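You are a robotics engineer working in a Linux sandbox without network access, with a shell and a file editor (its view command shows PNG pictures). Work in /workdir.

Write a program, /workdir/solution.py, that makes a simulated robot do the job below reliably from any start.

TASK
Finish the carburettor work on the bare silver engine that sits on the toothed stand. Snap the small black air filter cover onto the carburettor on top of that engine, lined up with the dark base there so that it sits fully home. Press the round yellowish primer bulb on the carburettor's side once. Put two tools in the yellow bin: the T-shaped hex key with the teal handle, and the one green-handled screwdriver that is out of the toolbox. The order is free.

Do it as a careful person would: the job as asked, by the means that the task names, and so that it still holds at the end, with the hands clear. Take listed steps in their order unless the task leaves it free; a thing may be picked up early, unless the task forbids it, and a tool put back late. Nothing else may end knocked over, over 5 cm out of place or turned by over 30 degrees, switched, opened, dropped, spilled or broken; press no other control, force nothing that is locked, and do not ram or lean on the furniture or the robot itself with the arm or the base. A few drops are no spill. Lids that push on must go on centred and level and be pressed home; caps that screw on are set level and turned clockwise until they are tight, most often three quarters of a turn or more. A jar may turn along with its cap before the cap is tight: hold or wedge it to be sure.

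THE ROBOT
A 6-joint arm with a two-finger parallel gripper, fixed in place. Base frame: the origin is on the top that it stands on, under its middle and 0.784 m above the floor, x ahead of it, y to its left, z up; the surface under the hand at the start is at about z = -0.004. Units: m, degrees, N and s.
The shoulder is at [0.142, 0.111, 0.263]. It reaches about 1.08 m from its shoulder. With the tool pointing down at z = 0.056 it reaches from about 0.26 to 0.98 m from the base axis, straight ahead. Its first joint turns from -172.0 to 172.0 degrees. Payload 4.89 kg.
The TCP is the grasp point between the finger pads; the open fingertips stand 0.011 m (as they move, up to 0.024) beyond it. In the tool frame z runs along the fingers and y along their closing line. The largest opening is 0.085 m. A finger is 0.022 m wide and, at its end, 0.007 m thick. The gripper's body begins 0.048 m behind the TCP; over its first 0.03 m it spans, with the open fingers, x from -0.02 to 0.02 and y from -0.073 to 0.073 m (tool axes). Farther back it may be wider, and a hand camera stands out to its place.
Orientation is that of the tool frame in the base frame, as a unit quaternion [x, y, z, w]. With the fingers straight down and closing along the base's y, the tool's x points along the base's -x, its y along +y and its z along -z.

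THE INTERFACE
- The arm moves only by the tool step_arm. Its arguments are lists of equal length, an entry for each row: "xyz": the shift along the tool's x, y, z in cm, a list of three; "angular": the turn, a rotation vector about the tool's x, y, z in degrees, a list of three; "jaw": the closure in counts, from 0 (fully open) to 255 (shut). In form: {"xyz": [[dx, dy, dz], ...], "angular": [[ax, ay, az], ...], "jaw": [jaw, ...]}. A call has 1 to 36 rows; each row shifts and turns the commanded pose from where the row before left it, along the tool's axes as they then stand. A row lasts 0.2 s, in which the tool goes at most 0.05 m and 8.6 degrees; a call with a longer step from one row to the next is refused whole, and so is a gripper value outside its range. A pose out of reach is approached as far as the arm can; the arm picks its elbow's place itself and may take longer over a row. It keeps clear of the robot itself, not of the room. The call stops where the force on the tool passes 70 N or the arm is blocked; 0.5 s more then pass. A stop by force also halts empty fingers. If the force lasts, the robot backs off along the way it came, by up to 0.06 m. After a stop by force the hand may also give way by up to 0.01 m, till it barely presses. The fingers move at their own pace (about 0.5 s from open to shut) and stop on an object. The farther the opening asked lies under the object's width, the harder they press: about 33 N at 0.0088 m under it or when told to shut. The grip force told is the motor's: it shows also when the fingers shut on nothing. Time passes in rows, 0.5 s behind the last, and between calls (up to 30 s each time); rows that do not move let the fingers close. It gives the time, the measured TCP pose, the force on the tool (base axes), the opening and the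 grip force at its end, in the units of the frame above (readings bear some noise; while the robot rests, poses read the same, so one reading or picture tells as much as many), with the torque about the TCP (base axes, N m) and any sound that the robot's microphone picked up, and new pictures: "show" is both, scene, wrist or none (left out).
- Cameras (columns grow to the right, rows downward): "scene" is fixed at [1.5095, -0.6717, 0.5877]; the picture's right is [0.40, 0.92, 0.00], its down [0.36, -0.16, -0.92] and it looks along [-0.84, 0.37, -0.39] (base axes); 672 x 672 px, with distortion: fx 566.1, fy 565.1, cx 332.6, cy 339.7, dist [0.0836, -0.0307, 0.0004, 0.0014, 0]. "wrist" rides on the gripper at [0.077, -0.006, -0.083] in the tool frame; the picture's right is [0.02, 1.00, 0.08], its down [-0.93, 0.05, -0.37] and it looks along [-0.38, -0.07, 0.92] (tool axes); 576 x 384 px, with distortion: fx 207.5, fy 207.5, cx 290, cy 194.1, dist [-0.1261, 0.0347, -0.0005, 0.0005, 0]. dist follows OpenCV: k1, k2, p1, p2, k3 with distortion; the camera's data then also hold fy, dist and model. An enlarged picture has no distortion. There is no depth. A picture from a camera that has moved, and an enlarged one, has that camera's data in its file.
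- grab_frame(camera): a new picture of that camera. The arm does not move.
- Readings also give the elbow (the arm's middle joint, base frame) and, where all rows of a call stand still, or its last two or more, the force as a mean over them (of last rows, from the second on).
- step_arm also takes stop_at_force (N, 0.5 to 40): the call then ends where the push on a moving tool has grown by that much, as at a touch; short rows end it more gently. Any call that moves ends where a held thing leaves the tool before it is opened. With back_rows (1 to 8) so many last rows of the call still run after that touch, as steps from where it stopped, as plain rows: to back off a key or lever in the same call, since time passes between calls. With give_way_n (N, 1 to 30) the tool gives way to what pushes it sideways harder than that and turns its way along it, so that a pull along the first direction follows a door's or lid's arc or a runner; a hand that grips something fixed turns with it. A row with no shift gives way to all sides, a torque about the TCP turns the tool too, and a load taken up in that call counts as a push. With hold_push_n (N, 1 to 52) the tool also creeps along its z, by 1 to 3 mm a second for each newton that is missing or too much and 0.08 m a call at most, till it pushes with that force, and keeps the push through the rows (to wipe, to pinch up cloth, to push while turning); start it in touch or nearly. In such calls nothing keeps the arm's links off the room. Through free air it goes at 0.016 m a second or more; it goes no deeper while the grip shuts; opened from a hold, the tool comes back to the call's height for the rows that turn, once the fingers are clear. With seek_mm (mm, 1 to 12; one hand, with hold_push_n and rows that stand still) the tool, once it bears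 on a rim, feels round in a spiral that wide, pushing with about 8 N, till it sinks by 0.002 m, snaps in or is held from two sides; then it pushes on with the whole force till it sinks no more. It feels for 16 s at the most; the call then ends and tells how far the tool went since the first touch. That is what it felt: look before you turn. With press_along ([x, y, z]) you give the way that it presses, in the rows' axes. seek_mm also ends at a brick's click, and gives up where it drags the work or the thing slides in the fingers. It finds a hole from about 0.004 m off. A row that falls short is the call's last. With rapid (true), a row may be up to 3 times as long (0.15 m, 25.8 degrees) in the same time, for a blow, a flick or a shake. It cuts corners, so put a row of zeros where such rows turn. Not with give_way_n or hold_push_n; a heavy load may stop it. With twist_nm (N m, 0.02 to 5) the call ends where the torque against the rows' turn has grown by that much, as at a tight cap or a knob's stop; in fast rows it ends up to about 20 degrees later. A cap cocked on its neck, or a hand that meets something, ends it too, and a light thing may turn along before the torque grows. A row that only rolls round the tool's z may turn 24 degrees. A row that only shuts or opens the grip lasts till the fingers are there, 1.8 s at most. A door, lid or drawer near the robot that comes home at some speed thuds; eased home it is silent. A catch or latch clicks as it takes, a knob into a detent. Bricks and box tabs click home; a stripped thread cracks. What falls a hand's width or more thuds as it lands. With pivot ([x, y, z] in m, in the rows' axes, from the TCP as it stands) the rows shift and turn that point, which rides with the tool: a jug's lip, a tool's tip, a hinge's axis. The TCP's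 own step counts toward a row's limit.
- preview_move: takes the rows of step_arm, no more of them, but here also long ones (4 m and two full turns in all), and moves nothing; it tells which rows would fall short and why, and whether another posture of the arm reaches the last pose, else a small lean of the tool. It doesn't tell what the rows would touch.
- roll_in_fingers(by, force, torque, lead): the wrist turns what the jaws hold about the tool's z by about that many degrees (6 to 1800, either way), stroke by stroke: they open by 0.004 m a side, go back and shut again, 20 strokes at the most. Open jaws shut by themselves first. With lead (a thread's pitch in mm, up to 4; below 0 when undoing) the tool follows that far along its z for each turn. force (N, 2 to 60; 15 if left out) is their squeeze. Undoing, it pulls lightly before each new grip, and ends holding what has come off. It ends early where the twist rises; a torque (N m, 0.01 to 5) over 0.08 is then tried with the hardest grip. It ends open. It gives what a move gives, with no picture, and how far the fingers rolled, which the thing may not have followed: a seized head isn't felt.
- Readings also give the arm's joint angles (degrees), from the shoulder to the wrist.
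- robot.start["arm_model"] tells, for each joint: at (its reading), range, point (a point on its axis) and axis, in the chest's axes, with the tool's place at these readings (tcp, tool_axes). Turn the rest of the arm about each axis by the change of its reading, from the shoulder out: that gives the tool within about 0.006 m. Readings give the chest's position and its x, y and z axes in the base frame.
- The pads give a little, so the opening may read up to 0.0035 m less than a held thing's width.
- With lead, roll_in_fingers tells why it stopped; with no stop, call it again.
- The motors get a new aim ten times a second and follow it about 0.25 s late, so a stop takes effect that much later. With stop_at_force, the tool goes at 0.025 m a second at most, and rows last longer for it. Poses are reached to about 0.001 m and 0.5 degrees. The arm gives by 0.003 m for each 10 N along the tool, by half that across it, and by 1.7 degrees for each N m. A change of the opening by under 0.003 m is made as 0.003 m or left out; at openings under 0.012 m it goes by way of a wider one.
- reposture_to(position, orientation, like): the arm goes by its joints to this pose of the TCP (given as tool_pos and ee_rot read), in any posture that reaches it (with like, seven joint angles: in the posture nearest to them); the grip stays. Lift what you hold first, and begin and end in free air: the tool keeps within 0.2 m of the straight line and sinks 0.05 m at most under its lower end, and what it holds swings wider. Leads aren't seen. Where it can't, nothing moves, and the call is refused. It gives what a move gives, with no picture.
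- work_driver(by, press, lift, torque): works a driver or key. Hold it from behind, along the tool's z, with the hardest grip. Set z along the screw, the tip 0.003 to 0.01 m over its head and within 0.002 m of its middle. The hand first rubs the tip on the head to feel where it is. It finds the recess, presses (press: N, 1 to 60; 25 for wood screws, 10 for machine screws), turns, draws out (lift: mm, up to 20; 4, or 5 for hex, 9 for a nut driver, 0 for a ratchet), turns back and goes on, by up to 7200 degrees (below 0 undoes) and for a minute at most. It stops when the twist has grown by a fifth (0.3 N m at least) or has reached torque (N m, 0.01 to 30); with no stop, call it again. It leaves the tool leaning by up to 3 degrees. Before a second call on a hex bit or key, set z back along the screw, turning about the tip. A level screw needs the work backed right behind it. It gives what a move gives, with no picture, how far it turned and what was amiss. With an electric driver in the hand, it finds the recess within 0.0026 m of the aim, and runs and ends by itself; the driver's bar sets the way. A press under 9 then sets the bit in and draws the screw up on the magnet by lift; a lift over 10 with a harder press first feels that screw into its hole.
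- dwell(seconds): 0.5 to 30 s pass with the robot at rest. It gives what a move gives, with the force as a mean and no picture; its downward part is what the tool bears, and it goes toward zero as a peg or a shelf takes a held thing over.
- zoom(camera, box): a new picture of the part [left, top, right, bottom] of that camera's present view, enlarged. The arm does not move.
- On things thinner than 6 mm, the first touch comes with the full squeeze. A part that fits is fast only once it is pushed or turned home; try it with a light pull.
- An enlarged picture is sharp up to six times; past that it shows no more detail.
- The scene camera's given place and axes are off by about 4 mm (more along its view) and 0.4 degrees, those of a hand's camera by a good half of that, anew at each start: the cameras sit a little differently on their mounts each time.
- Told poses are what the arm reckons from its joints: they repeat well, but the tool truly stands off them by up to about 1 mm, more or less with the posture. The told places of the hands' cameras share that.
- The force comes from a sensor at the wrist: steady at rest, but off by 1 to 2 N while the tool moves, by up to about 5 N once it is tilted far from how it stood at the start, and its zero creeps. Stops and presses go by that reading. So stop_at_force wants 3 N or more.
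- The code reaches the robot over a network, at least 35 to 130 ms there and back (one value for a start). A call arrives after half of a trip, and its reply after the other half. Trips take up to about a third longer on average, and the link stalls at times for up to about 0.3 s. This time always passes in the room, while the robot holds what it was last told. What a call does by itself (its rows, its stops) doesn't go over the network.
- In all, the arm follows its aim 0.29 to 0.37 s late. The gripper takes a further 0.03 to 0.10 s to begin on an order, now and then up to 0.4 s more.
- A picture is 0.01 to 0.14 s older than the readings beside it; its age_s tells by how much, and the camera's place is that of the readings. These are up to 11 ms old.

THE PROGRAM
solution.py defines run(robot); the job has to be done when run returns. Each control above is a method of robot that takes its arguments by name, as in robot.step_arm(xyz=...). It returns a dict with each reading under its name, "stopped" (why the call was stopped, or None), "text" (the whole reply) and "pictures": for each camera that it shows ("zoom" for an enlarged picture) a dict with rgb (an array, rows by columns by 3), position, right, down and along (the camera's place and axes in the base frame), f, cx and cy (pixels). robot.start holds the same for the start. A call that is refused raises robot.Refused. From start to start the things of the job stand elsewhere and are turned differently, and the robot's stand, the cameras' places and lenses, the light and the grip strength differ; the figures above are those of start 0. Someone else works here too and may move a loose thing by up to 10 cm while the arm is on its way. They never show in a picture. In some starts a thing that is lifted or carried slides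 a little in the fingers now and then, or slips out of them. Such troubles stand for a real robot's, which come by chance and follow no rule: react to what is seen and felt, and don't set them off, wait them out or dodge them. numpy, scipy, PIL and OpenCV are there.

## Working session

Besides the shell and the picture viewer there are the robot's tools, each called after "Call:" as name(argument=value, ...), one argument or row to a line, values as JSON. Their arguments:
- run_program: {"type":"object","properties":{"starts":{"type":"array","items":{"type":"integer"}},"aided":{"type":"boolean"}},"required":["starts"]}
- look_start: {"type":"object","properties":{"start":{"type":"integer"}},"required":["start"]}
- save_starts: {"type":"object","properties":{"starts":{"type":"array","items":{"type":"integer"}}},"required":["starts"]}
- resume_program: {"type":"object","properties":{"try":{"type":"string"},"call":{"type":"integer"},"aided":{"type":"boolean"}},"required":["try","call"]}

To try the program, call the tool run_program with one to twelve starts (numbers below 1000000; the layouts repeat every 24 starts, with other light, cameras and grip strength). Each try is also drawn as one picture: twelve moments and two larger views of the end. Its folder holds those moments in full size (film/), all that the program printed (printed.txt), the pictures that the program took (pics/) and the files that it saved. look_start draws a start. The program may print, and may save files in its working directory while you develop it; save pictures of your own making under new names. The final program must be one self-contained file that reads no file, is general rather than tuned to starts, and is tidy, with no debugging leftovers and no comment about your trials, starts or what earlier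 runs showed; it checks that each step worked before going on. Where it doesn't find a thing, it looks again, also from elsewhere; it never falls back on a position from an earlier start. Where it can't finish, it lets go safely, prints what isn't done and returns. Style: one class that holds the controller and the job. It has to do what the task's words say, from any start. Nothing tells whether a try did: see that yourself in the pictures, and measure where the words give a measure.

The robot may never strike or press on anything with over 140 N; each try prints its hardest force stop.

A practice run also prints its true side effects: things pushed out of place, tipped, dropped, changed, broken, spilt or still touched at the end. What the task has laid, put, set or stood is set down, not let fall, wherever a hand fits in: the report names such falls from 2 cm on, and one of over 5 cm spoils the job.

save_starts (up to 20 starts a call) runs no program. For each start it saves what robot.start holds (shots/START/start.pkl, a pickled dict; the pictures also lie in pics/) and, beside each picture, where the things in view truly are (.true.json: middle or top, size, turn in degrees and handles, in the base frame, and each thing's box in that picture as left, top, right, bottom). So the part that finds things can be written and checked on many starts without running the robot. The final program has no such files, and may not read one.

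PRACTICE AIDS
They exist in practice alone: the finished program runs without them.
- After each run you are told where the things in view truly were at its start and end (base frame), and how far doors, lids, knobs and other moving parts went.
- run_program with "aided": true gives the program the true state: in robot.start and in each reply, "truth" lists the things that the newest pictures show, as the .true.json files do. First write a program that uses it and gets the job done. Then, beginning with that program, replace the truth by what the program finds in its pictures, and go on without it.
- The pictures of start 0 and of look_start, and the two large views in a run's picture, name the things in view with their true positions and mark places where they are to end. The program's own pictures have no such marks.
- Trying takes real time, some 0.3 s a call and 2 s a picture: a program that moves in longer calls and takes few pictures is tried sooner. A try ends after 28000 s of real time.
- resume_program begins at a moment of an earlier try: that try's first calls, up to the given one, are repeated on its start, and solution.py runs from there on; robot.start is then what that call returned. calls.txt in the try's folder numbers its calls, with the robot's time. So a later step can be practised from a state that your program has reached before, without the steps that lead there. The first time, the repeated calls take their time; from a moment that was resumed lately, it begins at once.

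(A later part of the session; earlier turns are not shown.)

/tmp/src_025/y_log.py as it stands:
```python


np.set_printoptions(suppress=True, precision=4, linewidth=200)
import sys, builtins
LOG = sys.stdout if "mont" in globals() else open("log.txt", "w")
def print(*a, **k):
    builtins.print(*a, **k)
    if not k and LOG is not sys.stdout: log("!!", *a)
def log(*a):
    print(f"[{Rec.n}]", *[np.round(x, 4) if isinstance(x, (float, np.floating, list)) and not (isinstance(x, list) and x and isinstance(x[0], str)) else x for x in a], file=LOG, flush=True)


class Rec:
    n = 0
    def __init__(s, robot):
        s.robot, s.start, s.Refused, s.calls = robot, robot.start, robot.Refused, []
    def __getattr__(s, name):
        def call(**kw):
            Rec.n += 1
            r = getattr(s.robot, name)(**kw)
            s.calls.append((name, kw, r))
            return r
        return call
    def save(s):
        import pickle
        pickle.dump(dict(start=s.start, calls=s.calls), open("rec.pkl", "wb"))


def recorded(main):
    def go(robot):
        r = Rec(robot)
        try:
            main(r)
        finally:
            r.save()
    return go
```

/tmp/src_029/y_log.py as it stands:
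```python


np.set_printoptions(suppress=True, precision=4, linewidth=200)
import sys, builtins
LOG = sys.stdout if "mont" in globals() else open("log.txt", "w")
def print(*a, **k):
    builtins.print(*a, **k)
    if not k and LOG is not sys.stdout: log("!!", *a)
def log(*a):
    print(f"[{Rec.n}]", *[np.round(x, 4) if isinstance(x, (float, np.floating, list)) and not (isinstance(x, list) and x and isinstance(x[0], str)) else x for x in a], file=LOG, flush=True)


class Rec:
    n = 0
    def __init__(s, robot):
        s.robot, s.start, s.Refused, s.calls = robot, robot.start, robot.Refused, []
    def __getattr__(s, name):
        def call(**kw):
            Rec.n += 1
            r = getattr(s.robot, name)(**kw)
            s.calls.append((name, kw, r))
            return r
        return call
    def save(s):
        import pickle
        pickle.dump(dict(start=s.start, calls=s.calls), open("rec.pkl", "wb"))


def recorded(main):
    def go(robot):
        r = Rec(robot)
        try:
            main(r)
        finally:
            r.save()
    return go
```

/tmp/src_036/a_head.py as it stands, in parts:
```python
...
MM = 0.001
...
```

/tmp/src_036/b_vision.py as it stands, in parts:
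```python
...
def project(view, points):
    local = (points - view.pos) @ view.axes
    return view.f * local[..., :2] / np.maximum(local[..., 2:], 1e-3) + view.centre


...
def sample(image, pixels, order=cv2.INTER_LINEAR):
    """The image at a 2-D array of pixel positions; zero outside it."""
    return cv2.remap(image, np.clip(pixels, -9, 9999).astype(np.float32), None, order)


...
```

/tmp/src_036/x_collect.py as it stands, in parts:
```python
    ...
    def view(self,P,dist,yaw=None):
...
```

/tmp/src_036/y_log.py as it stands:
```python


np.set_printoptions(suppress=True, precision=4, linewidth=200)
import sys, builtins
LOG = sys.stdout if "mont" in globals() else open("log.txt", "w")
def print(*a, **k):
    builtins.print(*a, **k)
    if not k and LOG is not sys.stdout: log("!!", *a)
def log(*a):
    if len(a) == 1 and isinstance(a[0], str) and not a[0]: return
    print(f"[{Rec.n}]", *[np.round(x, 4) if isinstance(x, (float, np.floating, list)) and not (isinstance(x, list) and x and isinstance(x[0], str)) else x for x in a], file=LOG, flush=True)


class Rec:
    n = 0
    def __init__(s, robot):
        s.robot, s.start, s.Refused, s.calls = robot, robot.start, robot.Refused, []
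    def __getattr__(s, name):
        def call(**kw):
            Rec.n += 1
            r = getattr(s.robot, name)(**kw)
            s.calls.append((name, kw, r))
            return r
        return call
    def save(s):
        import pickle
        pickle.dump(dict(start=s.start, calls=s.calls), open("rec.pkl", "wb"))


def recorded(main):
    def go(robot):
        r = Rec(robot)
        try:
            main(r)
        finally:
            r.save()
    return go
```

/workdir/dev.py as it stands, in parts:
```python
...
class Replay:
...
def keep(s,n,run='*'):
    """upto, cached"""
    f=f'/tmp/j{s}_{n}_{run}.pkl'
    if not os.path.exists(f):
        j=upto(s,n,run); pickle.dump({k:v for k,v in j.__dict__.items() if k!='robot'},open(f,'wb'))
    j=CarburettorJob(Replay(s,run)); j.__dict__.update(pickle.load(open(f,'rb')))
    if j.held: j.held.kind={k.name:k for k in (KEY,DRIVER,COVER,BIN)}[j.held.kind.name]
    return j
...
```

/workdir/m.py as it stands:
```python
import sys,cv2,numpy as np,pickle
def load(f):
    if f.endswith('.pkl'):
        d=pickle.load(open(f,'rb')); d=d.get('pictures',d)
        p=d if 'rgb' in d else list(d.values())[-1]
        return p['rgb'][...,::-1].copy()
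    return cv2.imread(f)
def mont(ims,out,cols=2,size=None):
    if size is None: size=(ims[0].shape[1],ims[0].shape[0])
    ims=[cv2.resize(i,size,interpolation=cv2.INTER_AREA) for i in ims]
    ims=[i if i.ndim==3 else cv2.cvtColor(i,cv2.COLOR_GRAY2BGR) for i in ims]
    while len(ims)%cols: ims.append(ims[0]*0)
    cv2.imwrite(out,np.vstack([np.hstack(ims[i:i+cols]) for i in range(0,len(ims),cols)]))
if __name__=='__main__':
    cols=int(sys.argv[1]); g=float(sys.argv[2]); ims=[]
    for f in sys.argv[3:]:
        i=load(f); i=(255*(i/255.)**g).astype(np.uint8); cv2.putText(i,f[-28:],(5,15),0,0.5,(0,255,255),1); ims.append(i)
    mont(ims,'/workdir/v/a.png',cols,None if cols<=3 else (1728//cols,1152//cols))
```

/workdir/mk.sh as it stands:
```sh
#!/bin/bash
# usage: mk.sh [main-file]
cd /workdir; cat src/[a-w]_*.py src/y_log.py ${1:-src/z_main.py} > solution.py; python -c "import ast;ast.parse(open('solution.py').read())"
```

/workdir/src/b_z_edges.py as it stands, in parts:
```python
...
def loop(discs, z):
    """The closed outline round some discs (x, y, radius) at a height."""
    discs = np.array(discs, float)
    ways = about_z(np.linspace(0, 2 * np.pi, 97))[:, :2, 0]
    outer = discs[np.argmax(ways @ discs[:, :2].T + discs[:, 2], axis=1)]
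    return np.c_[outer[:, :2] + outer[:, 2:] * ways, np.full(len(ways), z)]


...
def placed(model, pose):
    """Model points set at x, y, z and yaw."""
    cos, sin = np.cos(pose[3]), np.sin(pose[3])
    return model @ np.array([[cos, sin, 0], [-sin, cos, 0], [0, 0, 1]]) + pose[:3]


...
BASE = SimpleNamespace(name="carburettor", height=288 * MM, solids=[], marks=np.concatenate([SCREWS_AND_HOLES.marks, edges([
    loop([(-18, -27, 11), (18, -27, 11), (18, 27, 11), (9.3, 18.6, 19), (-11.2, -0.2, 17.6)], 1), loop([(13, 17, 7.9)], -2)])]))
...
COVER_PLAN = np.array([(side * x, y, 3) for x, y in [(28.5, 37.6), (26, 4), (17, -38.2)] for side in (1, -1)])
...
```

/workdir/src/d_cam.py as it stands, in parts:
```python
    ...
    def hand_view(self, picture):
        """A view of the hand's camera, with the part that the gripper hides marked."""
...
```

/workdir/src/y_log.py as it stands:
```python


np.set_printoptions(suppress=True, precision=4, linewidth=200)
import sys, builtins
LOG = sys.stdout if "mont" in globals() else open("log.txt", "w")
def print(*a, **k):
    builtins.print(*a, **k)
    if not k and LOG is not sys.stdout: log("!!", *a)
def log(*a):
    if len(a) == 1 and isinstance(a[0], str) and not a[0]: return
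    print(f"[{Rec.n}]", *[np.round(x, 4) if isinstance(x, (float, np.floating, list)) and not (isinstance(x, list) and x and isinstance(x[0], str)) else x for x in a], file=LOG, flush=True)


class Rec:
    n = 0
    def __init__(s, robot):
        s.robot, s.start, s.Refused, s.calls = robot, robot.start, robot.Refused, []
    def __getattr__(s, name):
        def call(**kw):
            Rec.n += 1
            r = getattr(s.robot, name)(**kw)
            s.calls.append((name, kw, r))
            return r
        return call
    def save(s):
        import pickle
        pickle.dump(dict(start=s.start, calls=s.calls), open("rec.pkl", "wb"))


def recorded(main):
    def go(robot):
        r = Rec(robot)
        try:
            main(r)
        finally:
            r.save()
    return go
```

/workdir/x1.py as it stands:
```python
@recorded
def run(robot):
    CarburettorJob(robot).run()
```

View /workdir/runs/040_start57/film.png

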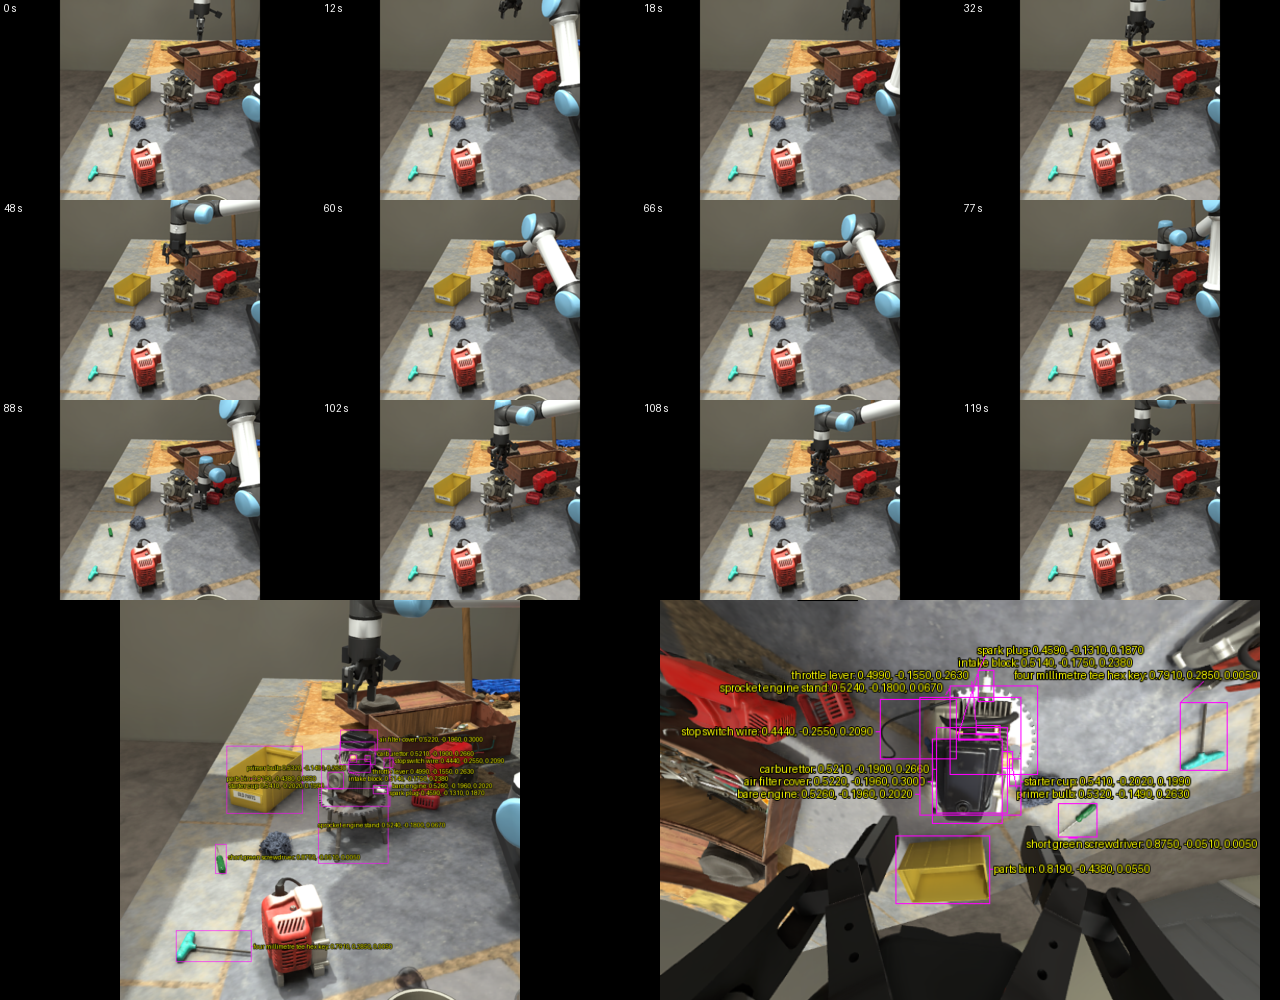

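```bash
cd /workdir && grep -l "1\.73" runs/0[23]*/log.txt | head -3; grep -H "air filter cover \[.* 1\.[5-7][0-9]*$" runs/0[23]*/log.txt | grep -v gripped | head -5; python - <<'EOF'
from dev import *
import re,subprocess
out=subprocess.run(r'grep -H "air filter cover \[.* 1\.[5-7][0-9]*$" runs/0[23]*/log.txt | grep -v "gripped\|shift"',shell=True,capture_output=True,text=True).stdout
ims=[]
for l in out.splitlines()[:4]:
    run,s,n=re.match(r'runs/(\d+)_start(\d+)/log.txt:\[(\d+)\]',l).groups()
    try: R=Replay(int(s),run)
    except Exception as e: print(e); continue
    im=R.calls[int(n)-1][2]['pictures']['zoom']['rgb'][...,::-1]
    h=min(im.shape[:2])*2//3; im=im[(im.shape[0]-h)//2:][:h,(im.shape[1]-h)//2:][:,:h]
    ims.append((255*(im/255.)**0.5).astype(np.uint8))
mont(ims,'v/a.png',len(ims),(560,560))
EOF
```

```text
runs/020_start11/log.txt
runs/020_start13/log.txt
runs/020_start9/log.txt
runs/029_start14/log.txt:[78] air filter cover [ 0.4235 -0.3949 -0.0081  0.956 ] 0.917 1.542
runs/029_start5/log.txt:[132] air filter cover [ 0.7816  0.0557 -0.0085  5.2927] 0.9039 1.502
runs/029_start5/log.txt:[157] air filter cover [ 0.7865  0.0484 -0.0085  5.2794] 0.8697 1.5726
runs/029_start5/log.txt:[194] air filter cover [ 0.7842  0.047  -0.0085  5.2706] 0.5418 1.5861
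runs/029_start5/log.txt:[207] air filter cover [ 0.7872  0.0497 -0.0085  5.2884] 0.5933 1.5794
```

View /workdir/v/a.png

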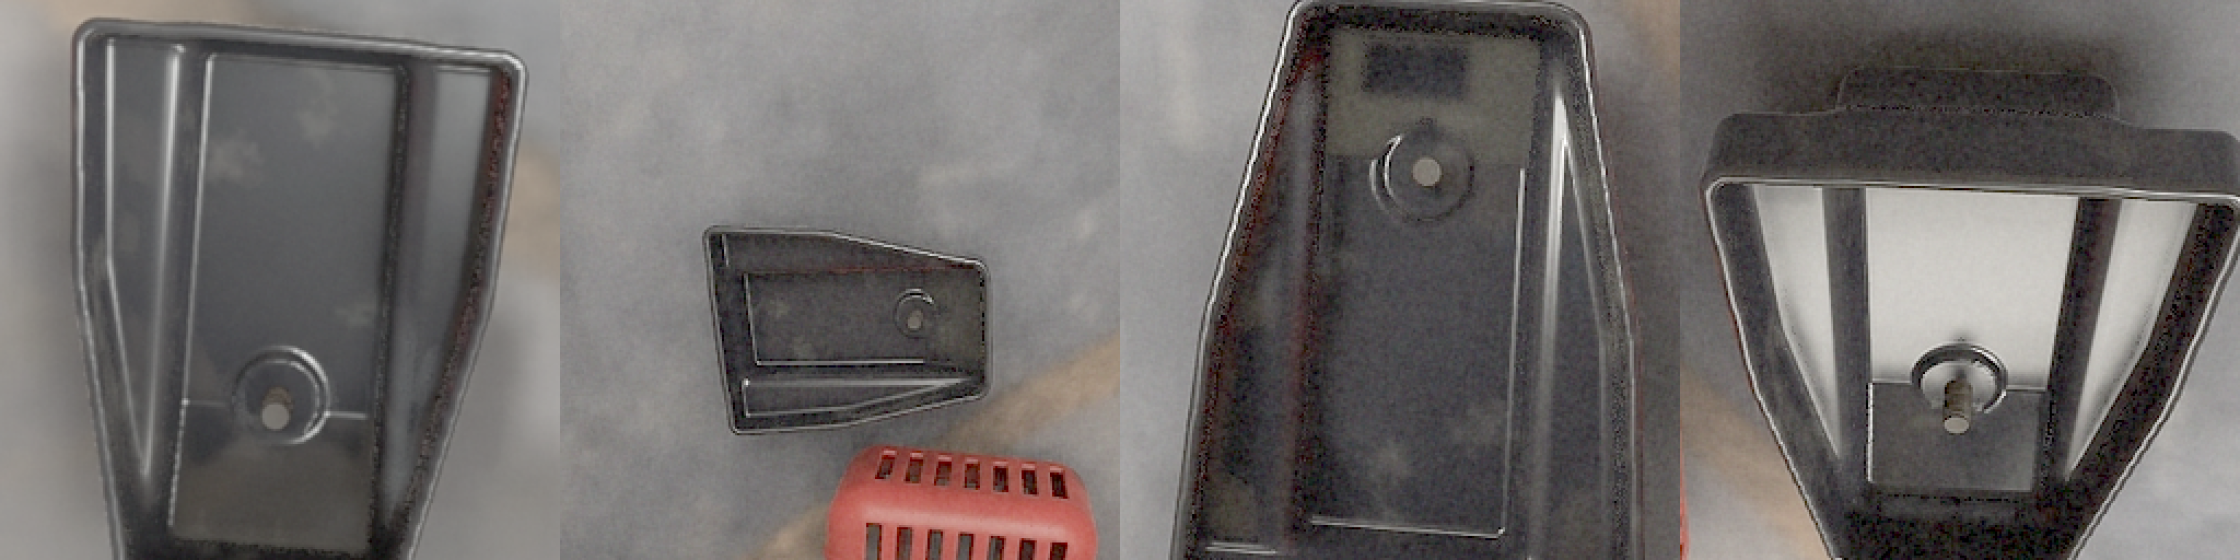

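```bash
cd /workdir && python - <<'EOF'
from dev import *
j=keep(57,48,'040'); R=Replay(57,'040'); view=j.hand_view(R.calls[47][2]['pictures']['zoom'])
pose=j.poses[BASE.name]; S=6
g=np.dstack([*np.mgrid[-50*S:50*S,-50*S:50*S][::-1],np.zeros((100*S,100*S))])/S*MM*[1,-1,1]
im=sample(view.rgb,project(view,placed(g,pose)))[...,::-1]; im=(255*(im/255.)**0.6).astype(np.uint8)
def px(P): return np.round((P[:,:2]*[1,-1]+50)*S).astype(np.int32)
base=loop([(-18, -27, 11), (18, -27, 11), (18, 27, 11), (9.3, 18.6, 19), (-11.2, -0.2, 17.6)], 1)
B=cv2.fillPoly(np.zeros((100*S,100*S),np.uint8),[px(base)],1)>0
ims=[]
for sgn in (1,-1):
    c=loop(COVER_PLAN,0)*sgn; C=cv2.fillPoly(np.zeros((100*S,100*S),np.uint8),[px(c)],1)>0
    print(sgn,'base uncovered',(B&~C).sum()/S/S,'overhang',(C&~B).sum()/S/S,'IoU',(B&C).sum()/(B|C).sum())
    o=im.copy(); cv2.polylines(o,[px(c)],True,(0,255,0),2); cv2.circle(o,tuple(px(np.array([[0,-17.9*sgn]]))[0].tolist()),12,(0,0,255),2); ims.append(o)
mont(ims,'v/a.png',2)
EOF
```

```text
1 base uncovered 315.8333333333333 overhang 904.6666666666666 IoU 0.7430451182783122
-1 base uncovered 166.02777777777777 overhang 754.8611111111112 IoU 0.799809181048538
```

View /workdir/v/a.png

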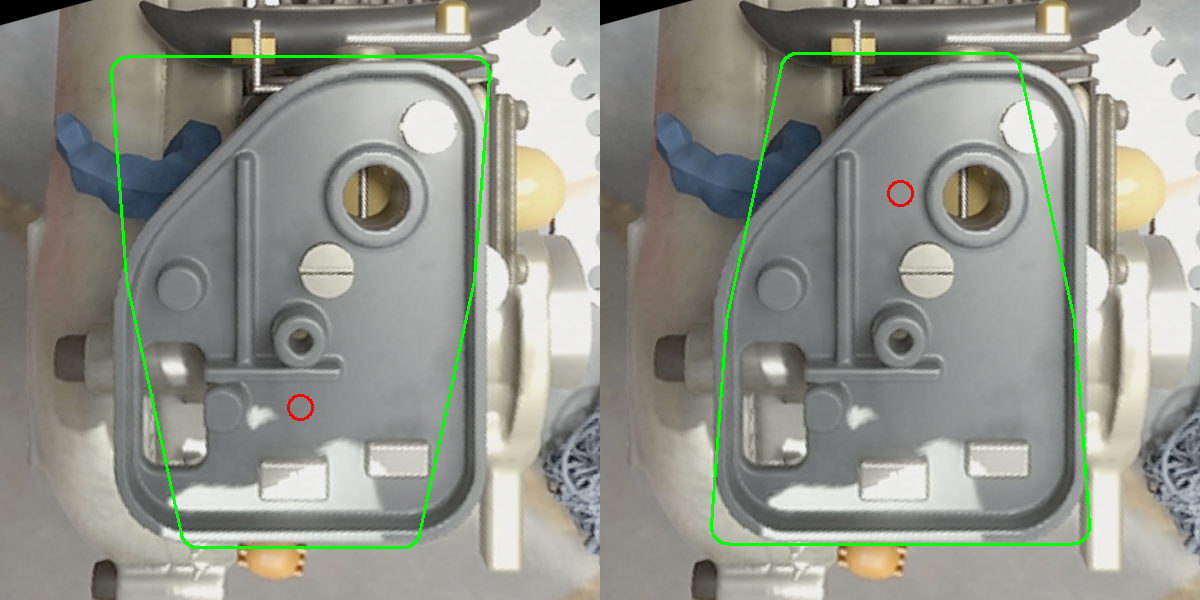

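```bash
cd /workdir && ./mk.sh x1.py && cat > jumps.py <<'EOF'
import pickle,glob,sys,re,numpy as np
for f in sorted(glob.glob(f'runs/{sys.argv[1]}_start*/rec.pkl')):
    d=pickle.load(open(f,'rb')); last={}; near={}
    for i,(n,k,r) in enumerate([(0,0,d['start'])]+d['calls']):
        if 'tool_pos' in r:
            for nm in last: near[nm]=min(near[nm],np.linalg.norm(np.array(r['tool_pos'])-last[nm]))
        for t in r.get('truth') or []:
            nm,c=t['name'],np.array(t['centre'])
            if nm in last and np.linalg.norm(c-last[nm])>0.015 and near[nm]>0.1: print(f[5:-8],i,nm,last[nm],c,round(near[nm],2))
            last[nm],near[nm]=c,9 if 'tool_pos' not in locals() else np.linalg.norm(tool_pos-c)
        if 'tool_pos' in r: tool_pos=np.array(r['tool_pos'])
EOF
python jumps.py "0[23][0-9]" | cut -c1-150 | head -30; df -h . | tail -1
```

```text
020_start11 25 spark plug boot [ 0.21  -0.594  0.152] [0.644 0.251 0.145] 0.36
020_start11 25 ignition lead [ 0.17  -0.573  0.134] [0.613 0.219 0.123] 0.38
020_start11 217 spark plug boot [0.644 0.251 0.145] [ 0.21  -0.594  0.152] 0.25
020_start12 55 spark plug boot [0.8   0.27  0.152] [ 1.073 -0.639  0.145] 0.33
020_start12 55 ignition lead [0.844 0.283 0.134] [ 1.073 -0.596  0.123] 0.38
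020_start12 117 spark plug boot [ 1.073 -0.639  0.145] [0.8   0.27  0.152] 0.4
020_start13 62 spark plug boot [0.5   0.715 0.155] [1.298 0.199 0.148] 0.4
020_start13 70 four millimetre tee hex key [ 0.664 -0.17   0.226] [ 0.511 -0.073  0.138] 0.23
020_start13 92 four millimetre tee hex key [ 0.92  -0.097  0.214] [ 1.064 -0.081  0.048] 0.19
020_start13 112 four millimetre tee hex key [ 0.662 -0.208  0.277] [ 0.525 -0.078  0.145] 0.26
020_start14 17 spark plug boot [ 0.176 -0.618  0.151] [0.617 0.223 0.144] 0.44
020_start14 130 spark plug boot [0.617 0.223 0.144] [ 0.176 -0.618  0.151] 0.43
020_start15 66 spark plug boot [0.801 0.299 0.16 ] [ 1.134 -0.59   0.152] 0.34
020_start15 66 ignition lead [0.843 0.315 0.141] [ 1.132 -0.546  0.13 ] 0.38
020_start15 110 short green screwdriver [ 0.499 -0.433  0.227] [ 0.338 -0.266  0.15 ] 0.22
020_start15 129 spark plug boot [ 1.134 -0.59   0.152] [0.801 0.299 0.16 ] 0.41
020_start9 25 spark plug boot [0.653 0.257 0.15 ] [ 0.198 -0.577  0.157] 0.39
020_start9 29 ignition lead [0.621 0.226 0.128] [ 0.158 -0.555  0.139] 0.42
020_start9 44 ignition lead [ 0.158 -0.555  0.139] [0.621 0.226 0.128] 0.45
020_start9 44 spark plug boot [ 0.198 -0.577  0.157] [0.653 0.257 0.15 ] 0.43
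020_start9 137 spark plug boot [0.653 0.257 0.15 ] [ 0.198 -0.577  0.157] 0.37
021_start17 64 ignition lead [0.888 0.154 0.14 ] [ 1.047 -0.741  0.129] 0.35
021_start17 64 spark plug boot [0.844 0.144 0.158] [ 1.043 -0.784  0.151] 0.34
021_start17 123 spark plug boot [ 1.043 -0.784  0.151] [0.844 0.144 0.158] 0.29
021_start19 65 spark plug boot [0.833 0.208 0.157] [ 1.032 -0.72   0.15 ] 0.34
021_start19 65 ignition lead [0.877 0.218 0.139] [ 1.036 -0.676  0.127] 0.37
021_start19 125 spark plug boot [ 1.032 -0.72   0.15 ] [0.833 0.208 0.157] 0.34
021_start20 69 parts bin [ 0.467 -0.394  0.061] [ 0.398 -0.386  0.061] 0.12
021_start20 108 short green screwdriver [ 0.421 -0.399  0.394] [ 0.35  -0.379  0.152] 0.24
021_start21 1112 spark plug boot [0.675 0.151 0.153] [ 0.103 -0.607  0.161] 0.28
/dev/vda        252G  8.5G   73G  11% /Exception ignored on flushing sys.stdout:
BrokenPipeError: [Errno 32] Broken pipe
```

Call:
run_program(
  starts=[65,67,68,69,70,71,72,73,74,75],
  aided=true,
)

```text
start 65: the program ran to its end; ended at 274 s after 162 calls; force stops 0; side effects: none; picture: runs/041_start65/film.png
truly, at the start (base frame, m): carburettor middle [0.853, -0.359, 0.267], turned -82.0 degrees; primer bulb middle [0.87, -0.398, 0.264], slid to -0.0 (shut 0.0, open 0.006); four millimetre tee hex key middle [0.787, -0.715, 0.006], turned -70.0 degrees; parts bin middle [0.344, -0.193, 0.06], turned 152.0 degrees; short green screwdriver middle [0.539, -0.562, 0.006], turned -159.0 degrees
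truly, at the end (base frame, m): carburettor middle [0.854, -0.359, 0.267], turned -82.0 degrees; primer bulb middle [0.872, -0.397, 0.264], slid to -0.0 (shut 0.0, open 0.006); parts bin middle [0.344, -0.193, 0.06], turned 152.0 degrees; air filter cover middle [0.849, -0.355, 0.301], turned 97.0 degrees; choke lever middle [0.816, -0.361, 0.276], turned to 0.0 degrees (shut 0.0, open 40.0); intake block middle [0.866, -0.366, 0.239], turned -82.0 degrees; starter cup middle [0.829, -0.363, 0.199], turned to -0.0 degrees (shut 0.0, open 360.0); bare engine middle [0.844, -0.358, 0.203], turned -82.0 degrees; stop switch wire middle [0.867, -0.26, 0.209]; sprocket engine stand middle [0.855, -0.369, 0.068], turned -47.0 degrees
truly, parts that move: primer bulb slides from 0 (shut) to 6 (open) mm: -0 at the start, -0 to 6 on the way, -0 at the end; toolbox lid turns from 0 (shut) to 180 (open) degrees: 180 at the start, 180 to 180 on the way, 180 at the end; choke lever turns from 0 (shut) to 40 (open) degrees: 0 at the start, 0 to 0 on the way, 0 at the end; starter cup turns from 0 (shut) to 360 (open) degrees: 0 at the start, 0 to 0 on the way, -0 at the end; throttle lever turns from 0 (shut) to 60 (open) degrees: -0 at the start, -0 to -0 on the way, -0 at the end

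start 67: the program ran to its end; ended at 392 s after 176 calls; force stops 0; side effects: none; picture: runs/041_start67/film.png
truly, at the start (base frame, m): carburettor middle [0.842, -0.295, 0.266], turned -82.0 degrees; primer bulb middle [0.859, -0.334, 0.262], slid to -0.0 (shut 0.0, open 0.006); four millimetre tee hex key middle [0.73, -0.694, 0.005], turned 80.0 degrees; parts bin middle [0.314, -0.307, 0.06], turned -91.0 degrees; short green screwdriver middle [0.512, -0.565, 0.005], turned 88.0 degrees; choke lever middle [0.804, -0.297, 0.275], turned to 0.0 degrees (shut 0.0, open 40.0); stop switch wire middle [0.856, -0.196, 0.208]; starter cup middle [0.817, -0.299, 0.198], turned to -0.0 degrees (shut 0.0, open 360.0); intake block middle [0.855, -0.302, 0.237], turned -82.0 degrees; bare engine middle [0.833, -0.294, 0.201], turned -82.0 degrees; wire brush middle [0.622, 0.201, 0.078], turned 126.0 degrees; spark plug socket middle [0.639, 0.209, 0.077], turned 126.0 degrees; engine cover middle [0.829, 0.153, 0.099], turned -105.0 degrees; sealant tube middle [0.599, 0.208, 0.069], turned -47.0 degrees
truly, at the end (base frame, m): carburettor middle [0.843, -0.294, 0.266], turned -83.0 degrees; primer bulb middle [0.86, -0.333, 0.262], slid to -0.0 (shut 0.0, open 0.006); parts bin middle [0.314, -0.307, 0.06], turned -91.0 degrees; air filter cover middle [0.838, -0.29, 0.3], turned 96.0 degrees; choke lever middle [0.806, -0.295, 0.275], turned to 0.0 degrees (shut 0.0, open 40.0); intake block middle [0.856, -0.302, 0.237], turned -83.0 degrees; starter cup middle [0.817, -0.299, 0.198], turned to -0.0 degrees (shut 0.0, open 360.0); bare engine middle [0.833, -0.294, 0.201], turned -82.0 degrees; stop switch wire middle [0.856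, -0.196, 0.208]; sprocket engine stand middle [0.844, -0.305, 0.066], turned -47.0 degrees
truly, parts that move: primer bulb slides from 0 (shut) to 6 (open) mm: -0 at the start, -0 to 5.6 on the way, -0 at the end; choke lever turns from 0 (shut) to 40 (open) degrees: 0 at the start, 0 to 0 on the way, 0 at the end; starter cup turns from 0 (shut) to 360 (open) degrees: -0 at the start, -0 to -0 on the way, -0 at the end; throttle lever turns from 0 (shut) to 60 (open) degrees: -0 at the start, -0 to -0 on the way, -0 at the end; red pliers handle turns from 0 (shut) to 32 (open) degrees: 0 at the start, 0 to 0 on the way, 0 at the end

start 68: the program ran to its end; ended at 286 s after 153 calls; force stops 0; side effects: none; picture: runs/041_start68/film.png
truly, at the start (base frame, m): carburettor middle [0.851, -0.231, 0.269], turned -75.0 degrees; primer bulb middle [0.874, -0.267, 0.266], slid to -0.0 (shut 0.0, open 0.006); four millimetre tee hex key middle [0.717, -0.617, 0.009], turned -44.0 degrees; parts bin middle [0.467, -0.394, 0.061], turned -68.0 degrees; short green screwdriver middle [0.71, -0.3, 0.008], turned -58.0 degrees; tin lid middle [0.542, 0.207, 0.095], turned -25.0 degrees; wire brush middle [0.566, 0.23, 0.081], turned 134.0 degrees; sealant tube middle [0.541, 0.234, 0.073], turned -39.0 degrees
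truly, at the end (base frame, m): carburettor middle [0.85, -0.23, 0.269], turned -74.0 degrees; primer bulb middle [0.873, -0.266, 0.266], slid to -0.0 (shut 0.0, open 0.006); four millimetre tee hex key middle [0.433, -0.386, 0.012], turned 172.0 degrees; parts bin middle [0.467, -0.394, 0.061], turned -68.0 degrees; air filter cover middle [0.844, -0.227, 0.303], turned 105.0 degrees; choke lever middle [0.813, -0.237, 0.278], turned to 0.0 degrees (shut 0.0, open 40.0); throttle lever middle [0.89, -0.238, 0.266], turned to -0.0 degrees (shut 0.0, open 60.0); intake block middle [0.865, -0.236, 0.241], turned -74.0 degrees; starter cup middle [0.827, -0.238, 0.202], turned to -0.0 degrees (shut 0.0, open 360.0); bare engine middle [0.842, -0.231, 0.205], turned -74.0 degrees; stop switch wire middle [0.851, -0.131, 0.212]; spark plug middle [0.935, -0.224, 0.19], turned -74.0 degrees; sprocket engine stand middle [0.854, -0.24, 0.07], turned -40.0 degrees
truly, parts that move: primer bulb slides from 0 (shut) to 6 (open) mm: -0 at the start, -0 to 6 on the way, -0 at the end; choke lever turns from 0 (shut) to 40 (open) degrees: 0 at the start, 0 to 0 on the way, 0 at the end; throttle lever turns from 0 (shut) to 60 (open) degrees: -0 at the start, -0 to -0 on the way, -0 at the end; starter cup turns from 0 (shut) to 360 (open) degrees: 0 at the start, 0 to 0 on the way, -0 at the end; teal pliers handle turns from 0 (shut) to 32 (open) degrees: -0 at the start, -0 to -0 on the way, -0 at the end; red pliers handle turns from 0 (shut) to 32 (open) degrees: 0 at the start, 0 to 0 on the way, 0 at the end

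start 69: the program ran to its end; ended at 410 s after 220 calls; force stops 0; side effects: none; picture: runs/041_start69/film.png
truly, at the start (base frame, m): carburettor middle [0.478, -0.271, 0.269], turned 48.0 degrees; primer bulb middle [0.496, -0.233, 0.266], slid to -0.0 (shut 0.0, open 0.006); four millimetre tee hex key middle [0.768, -0.031, 0.009], turned 171.0 degrees; parts bin middle [0.749, -0.719, 0.063], turned -54.0 degrees; short green screwdriver middle [0.678, -0.344, 0.008], turned -139.0 degrees; spark plug boot middle [0.103, -0.607, 0.161], turned 25.0 degrees; ignition lead middle [0.067, -0.58, 0.142]; red stop wire middle [0.063, -0.563, 0.126]; engine cover middle [0.147, -0.574, 0.102], turned 25.0 degrees; stop switch wire middle [0.394, -0.325, 0.212]
truly, at the end (base frame, m): carburettor middle [0.479, -0.272, 0.269], turned 50.0 degrees; primer bulb middle [0.495, -0.232, 0.266], slid to -0.0 (shut 0.0, open 0.006); parts bin middle [0.745, -0.717, 0.063], turned -53.0 degrees; air filter cover middle [0.479, -0.278, 0.303], turned -133.0 degrees; choke lever middle [0.505, -0.298, 0.278], turned to 0.0 degrees (shut 0.0, open 40.0); throttle lever middle [0.462, -0.234, 0.266], turned to -0.0 degrees (shut 0.0, open 60.0); intake block middle [0.475, -0.256, 0.241], turned 49.0 degrees; starter cup middle [0.497, -0.287, 0.202], turned to 0.0 degrees (shut 0.0, open 360.0); bare engine middle [0.483, -0.278, 0.205], turned 49.0 degrees; stop switch wire middle [0.394, -0.326, 0.212]; spark plug middle [0.426, -0.205, 0.19], turned 49.0 degrees; sprocket engine stand middle [0.484, -0.263, 0.07], turned 83.0 degrees
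truly, parts that move: primer bulb slides from 0 (shut) to 6 (open) mm: -0 at the start, -0 to 5.9 on the way, -0 at the end; throttle lever turns from 0 (shut) to 60 (open) degrees: -0 at the start, -0 to -0 on the way, -0 at the end; red pliers handle turns from 0 (shut) to 32 (open) degrees: 0 at the start, 0 to 0 on the way, 0 at the end; starter cup turns from 0 (shut) to 360 (open) degrees: 0 at the start, 0 to 0 on the way, 0 at the end; choke lever turns from 0 (shut) to 40 (open) degrees: 0 at the start, 0 to 0 on the way, 0 at the end

start 70: the program ran to its end; ended at 481 s after 267 calls; force stops 0; side effects: none; picture: runs/041_start70/film.png
truly, at the start (base frame, m): carburettor middle [0.482, -0.22, 0.268], turned 54.0 degrees; primer bulb middle [0.496, -0.18, 0.264], slid to -0.0 (shut 0.0, open 0.006); four millimetre tee hex key middle [0.739, 0.027, 0.007], turned -10.0 degrees; parts bin middle [0.846, -0.695, 0.065], turned -57.0 degrees; short green screwdriver middle [0.877, -0.215, 0.006], turned -24.0 degrees; right carburettor screw middle [0.472, -0.192, 0.264], turned 54.0 degrees; choke lever middle [0.51, -0.245, 0.277], turned to 0.0 degrees (shut 0.0, open 40.0); left carburettor screw middle [0.482, -0.22, 0.264], turned 54.0 degrees; throttle lever middle [0.463, -0.184, 0.264], turned to -0.0 degrees (shut 0.0, open 60.0); intake block middle [0.477, -0.206, 0.239], turned 54.0 degrees; starter cup middle [0.502, -0.235, 0.2], turned to -0.0 degrees (shut 0.0, open 360.0); bare engine middle [0.488, -0.227, 0.203], turned 54.0 degrees; spark plug middle [0.424, -0.159, 0.188], turned 54.0 degrees; stop switch wire middle [0.403, -0.283, 0.21]; sprocket engine stand middle [0.487, -0.212, 0.068],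 turned 89.0 degrees
truly, at the end (base frame, m): carburettor middle [0.482, -0.222, 0.268], turned 54.0 degrees; primer bulb middle [0.496, -0.182, 0.264], slid to -0.0 (shut 0.0, open 0.006); parts bin middle [0.826, -0.697, 0.065], turned -62.0 degrees; air filter cover middle [0.483, -0.228, 0.302], turned -126.0 degrees; choke lever middle [0.51, -0.246, 0.277], turned to 0.0 degrees (shut 0.0, open 40.0); right carburettor screw middle [0.472, -0.193, 0.264], turned 54.0 degrees; throttle lever middle [0.463, -0.185, 0.264], turned to -0.0 degrees (shut 0.0, open 60.0); intake block middle [0.477, -0.206, 0.239], turned 54.0 degrees; starter cup middle [0.502, -0.235, 0.2], turned to 0.0 degrees (shut 0.0, open 360.0); bare engine middle [0.488, -0.227, 0.203], turned 54.0 degrees; stop switch wire middle [0.403, -0.283, 0.21]; spark plug middle [0.424, -0.159, 0.188], turned 54.0 degrees; sprocket engine stand middle [0.487, -0.212, 0.068], turned 89.0 degrees
truly, parts that move: primer bulb slides from 0 (shut) to 6 (open) mm: -0 at the start, -0 to 6 on the way, -0 at the end; choke lever turns from 0 (shut) to 40 (open) degrees: 0 at the start, 0 to 0 on the way, 0 at the end; throttle lever turns from 0 (shut) to 60 (open) degrees: -0 at the start, -0 to -0 on the way, -0 at the end; starter cup turns from 0 (shut) to 360 (open) degrees: -0 at the start, -0 to -0 on the way, 0 at the end; red pliers handle turns from 0 (shut) to 32 (open) degrees: 0 at the start, 0 to 0 on the way, 0 at the end
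Trying again: no way to slide the yellow bin.
Trying again: no way to slide the yellow bin.

start 71: the program ran to its end; ended at 582 s after 324 calls; force stops 0; side effects: none; picture: runs/041_start71/film.png
truly, at the start (base frame, m): carburettor middle [0.111, -0.767, 0.268], turned 94.0 degrees; primer bulb middle [0.096, -0.728, 0.264], slid to -0.0 (shut 0.0, open 0.006); four millimetre tee hex key middle [0.188, -0.262, 0.007], turned 65.0 degrees; parts bin middle [0.647, -0.835, 0.066], turned 89.0 degrees; short green screwdriver middle [0.379, -0.488, 0.007], turned 89.0 degrees; choke lever middle [0.148, -0.768, 0.277], turned to 0.0 degrees (shut 0.0, open 40.0); right carburettor screw middle [0.085, -0.752, 0.265], turned 94.0 degrees; left carburettor screw middle [0.11, -0.767, 0.265], turned 94.0 degrees; throttle lever middle [0.073, -0.751, 0.264], turned to -0.0 degrees (shut 0.0, open 60.0); spark plug boot middle [-0.052, -0.331, 0.152], turned 149.0 degrees; intake block middle [0.098, -0.759, 0.239], turned 94.0 degrees; ignition lead middle [-0.059, -0.374, 0.129]; spare engine spark plug middle [-0.055, -0.325, 0.131], turned 149.0 degrees; starter cup middle [0.135, -0.765, 0.2], turned to 0.0 degrees (shut 0.0, open 360.0); bare engine middle [0.12, -0.768, 0.204], turned 94.0 degrees
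truly, at the end (base frame, m): carburettor middle [0.109, -0.768, 0.268], turned 94.0 degrees; primer bulb middle [0.094, -0.728, 0.264], slid to -0.0 (shut 0.0, open 0.006); four millimetre tee hex key middle [0.649, -0.857, 0.012], turned -151.0 degrees; parts bin middle [0.648, -0.84, 0.066], turned 89.0 degrees; short green screwdriver middle [0.615, -0.847, 0.011], turned -141.0 degrees
truly, parts that move: primer bulb slides from 0 (shut) to 6 (open) mm: -0 at the start, -0 to 6 on the way, -0 at the end; choke lever turns from 0 (shut) to 40 (open) degrees: 0 at the start, 0 to 0 on the way, 0 at the end; throttle lever turns from 0 (shut) to 60 (open) degrees: -0 at the start, -0 to -0 on the way, -0 at the end; starter cup turns from 0 (shut) to 360 (open) degrees: 0 at the start, 0 to 0 on the way, -0 at the end
Trying again: the fingers missed the yellow bin.
Trying again: the yellow bin is no longer where it was.
Trying again: the yellow bin is no longer where it was.
Trying again: the yellow bin is no longer where it was.
Trying again: the yellow bin is no longer where it was.
Trying again: the yellow bin is no longer where it was.
Trying again: the yellow bin is no longer where it was.
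Trying again: the yellow bin is no longer where it was.

start 72: the program ran to its end; ended at 342 s after 163 calls; force stops 0; side effects: none; picture: runs/041_start72/film.png
truly, at the start (base frame, m): carburettor middle [0.447, -0.259, 0.265], turned 48.0 degrees; primer bulb middle [0.465, -0.22, 0.262], slid to -0.0 (shut 0.0, open 0.006); four millimetre tee hex key middle [0.871, 0.029, 0.004], turned -132.0 degrees; parts bin middle [0.805, -0.599, 0.055], turned -68.0 degrees; short green screwdriver middle [0.485, -0.471, 0.004], turned -172.0 degrees; throttle lever middle [0.432, -0.221, 0.262], turned to -0.0 degrees (shut 0.0, open 60.0); right carburettor screw middle [0.44, -0.23, 0.262], turned 48.0 degrees; left carburettor screw middle [0.447, -0.259, 0.262], turned 48.0 degrees; intake block middle [0.444, -0.244, 0.237], turned 48.0 degrees; ignition lead middle [0.609, 0.137, 0.127]; spark plug boot middle [0.644, 0.163, 0.149], turned 103.0 degrees; choke lever middle [0.473, -0.286, 0.274], turned to 0.0 degrees (shut 0.0, open 40.0); spark plug middle [0.396, -0.192, 0.185], turned 48.0 degrees; spare engine spark plug middle [0.646, 0.169, 0.128], turned 103.0 degrees; starter cup middle [0.466, -0.275, 0.197], turned to 0.0 degrees (shut 0.0, open 360.0); bare engine middle [0.452, -0.266, 0.201], turned 48.0 degrees
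truly, at the end (base frame, m): carburettor middle [0.447, -0.26, 0.265], turned 49.0 degrees; primer bulb middle [0.464, -0.221, 0.262], slid to -0.0 (shut 0.0, open 0.006); four millimetre tee hex key middle [0.783, -0.628, 0.008], turned 1.0 degrees; parts bin middle [0.805, -0.599, 0.055], turned -68.0 degrees; short green screwdriver middle [0.757, -0.615, 0.014], turned -130.0 degrees; air filter cover middle [0.448, -0.266, 0.299], turned -133.0 degrees; choke lever middle [0.473, -0.287, 0.274], turned to 0.0 degrees (shut 0.0, open 40.0); throttle lever middle [0.431, -0.222, 0.262], turned to -0.0 degrees (shut 0.0, open 60.0); intake block middle [0.443, -0.244, 0.237], turned 49.0 degrees; starter cup middle [0.466, -0.275, 0.197], turned to -0.0 degrees (shut 0.0, open 360.0); bare engine middle [0.452, -0.266, 0.201], turned 49.0 degrees; stop switch wire middle [0.363, -0.313, 0.207]; spark plug middle [0.395, -0.193, 0.185], turned 49.0 degrees; sprocket engine stand middle [0.453, -0.251, 0.066], turned 83.0 degrees
truly, parts that move: primer bulb slides from 0 (shut) to 6 (open) mm: -0 at the start, -0 to 6 on the way, -0 at the end; throttle lever turns from 0 (shut) to 60 (open) degrees: -0 at the start, -0 to -0 on the way, -0 at the end; choke lever turns from 0 (shut) to 40 (open) degrees: 0 at the start, 0 to 0 on the way, 0 at the end; starter cup turns from 0 (shut) to 360 (open) degrees: 0 at the start, 0 to 0 on the way, -0 at the end

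start 73: the program ran to its end; ended at 347 s after 165 calls; force stops 0; side effects: none; picture: runs/041_start73/film.png
truly, at the start (base frame, m): carburettor middle [0.466, -0.179, 0.261], turned 61.0 degrees; primer bulb middle [0.475, -0.137, 0.257], slid to -0.0 (shut 0.0, open 0.006); four millimetre tee hex key middle [0.791, 0.133, 0.0], turned -75.0 degrees; parts bin middle [0.781, -0.439, 0.058], turned -133.0 degrees; short green screwdriver middle [0.853, -0.21, -0.001], turned -3.0 degrees; stop switch wire middle [0.396, -0.251, 0.203]; left carburettor screw middle [0.466, -0.179, 0.257], turned 61.0 degrees; choke lever middle [0.498, -0.199, 0.27], turned to 0.0 degrees (shut 0.0, open 40.0); right carburettor screw middle [0.453, -0.152, 0.257], turned 61.0 degrees; throttle lever middle [0.443, -0.145, 0.257], turned to -0.0 degrees (shut 0.0, open 60.0); intake block middle [0.46, -0.165, 0.232], turned 61.0 degrees; bare engine middle [0.473, -0.185, 0.196], turned 61.0 degrees; starter cup middle [0.488, -0.19, 0.193], turned to 0.0 degrees (shut 0.0, open 360.0); spark plug middle [0.401, -0.126, 0.181], turned 61.0 degrees; red engine cover screw middle [0.205, -0.551, 0.126], turned 38.0 degrees; spark plug boot middle [0.176, -0.59, 0.152], turned 38.0 degrees
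truly, at the end (base frame, m): carburettor middle [0.466, -0.18, 0.261], turned 62.0 degrees; primer bulb middle [0.474, -0.139, 0.257], slid to -0.0 (shut 0.0, open 0.006); parts bin middle [0.781, -0.439, 0.058], turned -133.0 degrees; air filter cover middle [0.468, -0.186, 0.295], turned -119.0 degrees; choke lever middle [0.497, -0.2, 0.27], turned to 0.0 degrees (shut 0.0, open 40.0); throttle lever middle [0.442, -0.147, 0.257], turned to -0.0 degrees (shut 0.0, open 60.0); intake block middle [0.459, -0.166, 0.232], turned 62.0 degrees; starter cup middle [0.488, -0.19, 0.193], turned to 0.0 degrees (shut 0.0, open 360.0); bare engine middle [0.472, -0.185, 0.196], turned 62.0 degrees; stop switch wire middle [0.397, -0.252, 0.203]; spark plug middle [0.4, -0.127, 0.181], turned 62.0 degrees; sprocket engine stand middle [0.47, -0.17, 0.061], turned 96.0 degrees
truly, parts that move: primer bulb slides from 0 (shut) to 6 (open) mm: -0 at the start, -0 to 6 on the way, -0 at the end; choke lever turns from 0 (shut) to 40 (open) degrees: 0 at the start, 0 to 0 on the way, 0 at the end; throttle lever turns from 0 (shut) to 60 (open) degrees: -0 at the start, -0 to -0 on the way, -0 at the end; starter cup turns from 0 (shut) to 360 (open) degrees: 0 at the start, 0 to 0 on the way, 0 at the end; red pliers handle turns from 0 (shut) to 32 (open) degrees: 0 at the start, 0 to 0 on the way, 0 at the end

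start 74: the program ran to its end; ended at 423 s after 231 calls; force stops 0; side effects: none; picture: runs/041_start74/film.png
truly, at the start (base frame, m): carburettor middle [0.516, -0.13, 0.269], turned 62.0 degrees; primer bulb middle [0.525, -0.089, 0.266], slid to -0.0 (shut 0.0, open 0.006); four millimetre tee hex key middle [0.759, 0.103, 0.008], turned -86.0 degrees; parts bin middle [0.879, -0.537, 0.061], turned 31.0 degrees; short green screwdriver middle [0.971, -0.234, 0.008], turned -105.0 degrees; choke lever middle [0.548, -0.15, 0.278], turned to 0.0 degrees (shut 0.0, open 40.0); left carburettor screw middle [0.516, -0.13, 0.266], turned 62.0 degrees; right carburettor screw middle [0.503, -0.104, 0.266], turned 62.0 degrees; throttle lever middle [0.493, -0.097, 0.266], turned to -0.0 degrees (shut 0.0, open 60.0); intake block middle [0.51, -0.116, 0.241], turned 62.0 degrees; starter cup middle [0.538, -0.141, 0.201], turned to 0.0 degrees (shut 0.0, open 360.0); bare engine middle [0.523, -0.136, 0.205], turned 62.0 degrees; stop switch wire middle [0.447, -0.203, 0.211]; spark plug middle [0.451, -0.078, 0.189], turned 62.0 degrees; sprocket engine stand middle [0.52, -0.121, 0.07], turned 97.0 degrees
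truly, at the end (base frame, m): carburettor middle [0.515, -0.131, 0.269], turned 62.0 degrees; primer bulb middle [0.524, -0.089, 0.266], slid to -0.0 (shut 0.0, open 0.006); four millimetre tee hex key middle [0.889, -0.518, 0.012], turned 91.0 degrees; parts bin middle [0.879, -0.533, 0.061], turned 31.0 degrees; short green screwdriver middle [0.859, -0.503, 0.012], turned 69.0 degrees; air filter cover middle [0.517, -0.137, 0.303], turned -119.0 degrees; choke lever middle [0.547, -0.151, 0.278], turned to 0.0 degrees (shut 0.0, open 40.0); right carburettor screw middle [0.503, -0.104, 0.266], turned 62.0 degrees; throttle lever middle [0.492, -0.097, 0.266], turned to -0.0 degrees (shut 0.0, open 60.0); intake block middle [0.51, -0.117, 0.241], turned 62.0 degrees; starter cup middle [0.538, -0.141, 0.201], turned to 0.0 degrees (shut 0.0, open 360.0); bare engine middle [0.523, -0.136, 0.205], turned 62.0 degrees; stop switch wire middle [0.447, -0.203, 0.211]; spark plug middle [0.451, -0.078, 0.189], turned 62.0 degrees; sprocket engine stand middle [0.52, -0.121, 0.07], turned 97.0 degrees
truly, parts that move: primer bulb slides from 0 (shut) to 6 (open) mm: -0 at the start, -0 to 5.9 on the way, -0 at the end; choke lever turns from 0 (shut) to 40 (open) degrees: 0 at the start, 0 to 0 on the way, 0 at the end; throttle lever turns from 0 (shut) to 60 (open) degrees: -0 at the start, -0 to -0 on the way, -0 at the end; starter cup turns from 0 (shut) to 360 (open) degrees: 0 at the start, 0 to 0 on the way, 0 at the end

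start 75: the program ran to its end; ended at 540 s after 299 calls; force stops 0; side effects: none; picture: runs/041_start75/film.png
truly, at the start (base frame, m): carburettor middle [0.79, -0.302, 0.261], turned -84.0 degrees; primer bulb middle [0.807, -0.341, 0.257], slid to -0.0 (shut 0.0, open 0.006); four millimetre tee hex key middle [0.757, -0.713, 0.0], turned -72.0 degrees; parts bin middle [0.29, -0.275, 0.052], turned 63.0 degrees; short green screwdriver middle [0.503, -0.487, -0.001], turned 157.0 degrees
truly, at the end (base frame, m): carburettor middle [0.792, -0.3, 0.261], turned -85.0 degrees; primer bulb middle [0.808, -0.34, 0.257], slid to -0.0 (shut 0.0, open 0.006); parts bin middle [0.29, -0.275, 0.052], turned 63.0 degrees; short green screwdriver middle [0.285, -0.233, 0.003], turned 3.0 degrees; air filter cover middle [0.787, -0.296, 0.295], turned 96.0 degrees; choke lever middle [0.755, -0.3, 0.27], turned to 0.0 degrees (shut 0.0, open 40.0); throttle lever middle [0.83, -0.315, 0.257], turned to -0.0 degrees (shut 0.0, open 60.0); intake block middle [0.804, -0.309, 0.232], turned -85.0 degrees; starter cup middle [0.766, -0.304, 0.193], turned to -0.0 degrees (shut 0.0, open 360.0); bare engine middle [0.782, -0.301, 0.196], turned -84.0 degrees; stop switch wire middle [0.807, -0.203, 0.203]; spark plug middle [0.874, -0.308, 0.181], turned -84.0 degrees; sprocket engine stand middle [0.792, -0.311, 0.061], turned -49.0 degrees
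truly, parts that move: primer bulb slides from 0 (shut) to 6 (open) mm: -0 at the start, -0 to 6 on the way, -0 at the end; choke lever turns from 0 (shut) to 40 (open) degrees: 0 at the start, 0 to 0 on the way, 0 at the end; throttle lever turns from 0 (shut) to 60 (open) degrees: -0 at the start, -0 to -0 on the way, -0 at the end; starter cup turns from 0 (shut) to 360 (open) degrees: 0 at the start, 0 to 0 on the way, -0 at the end
Trying again: the air filter cover slipped out of the fingers.
```

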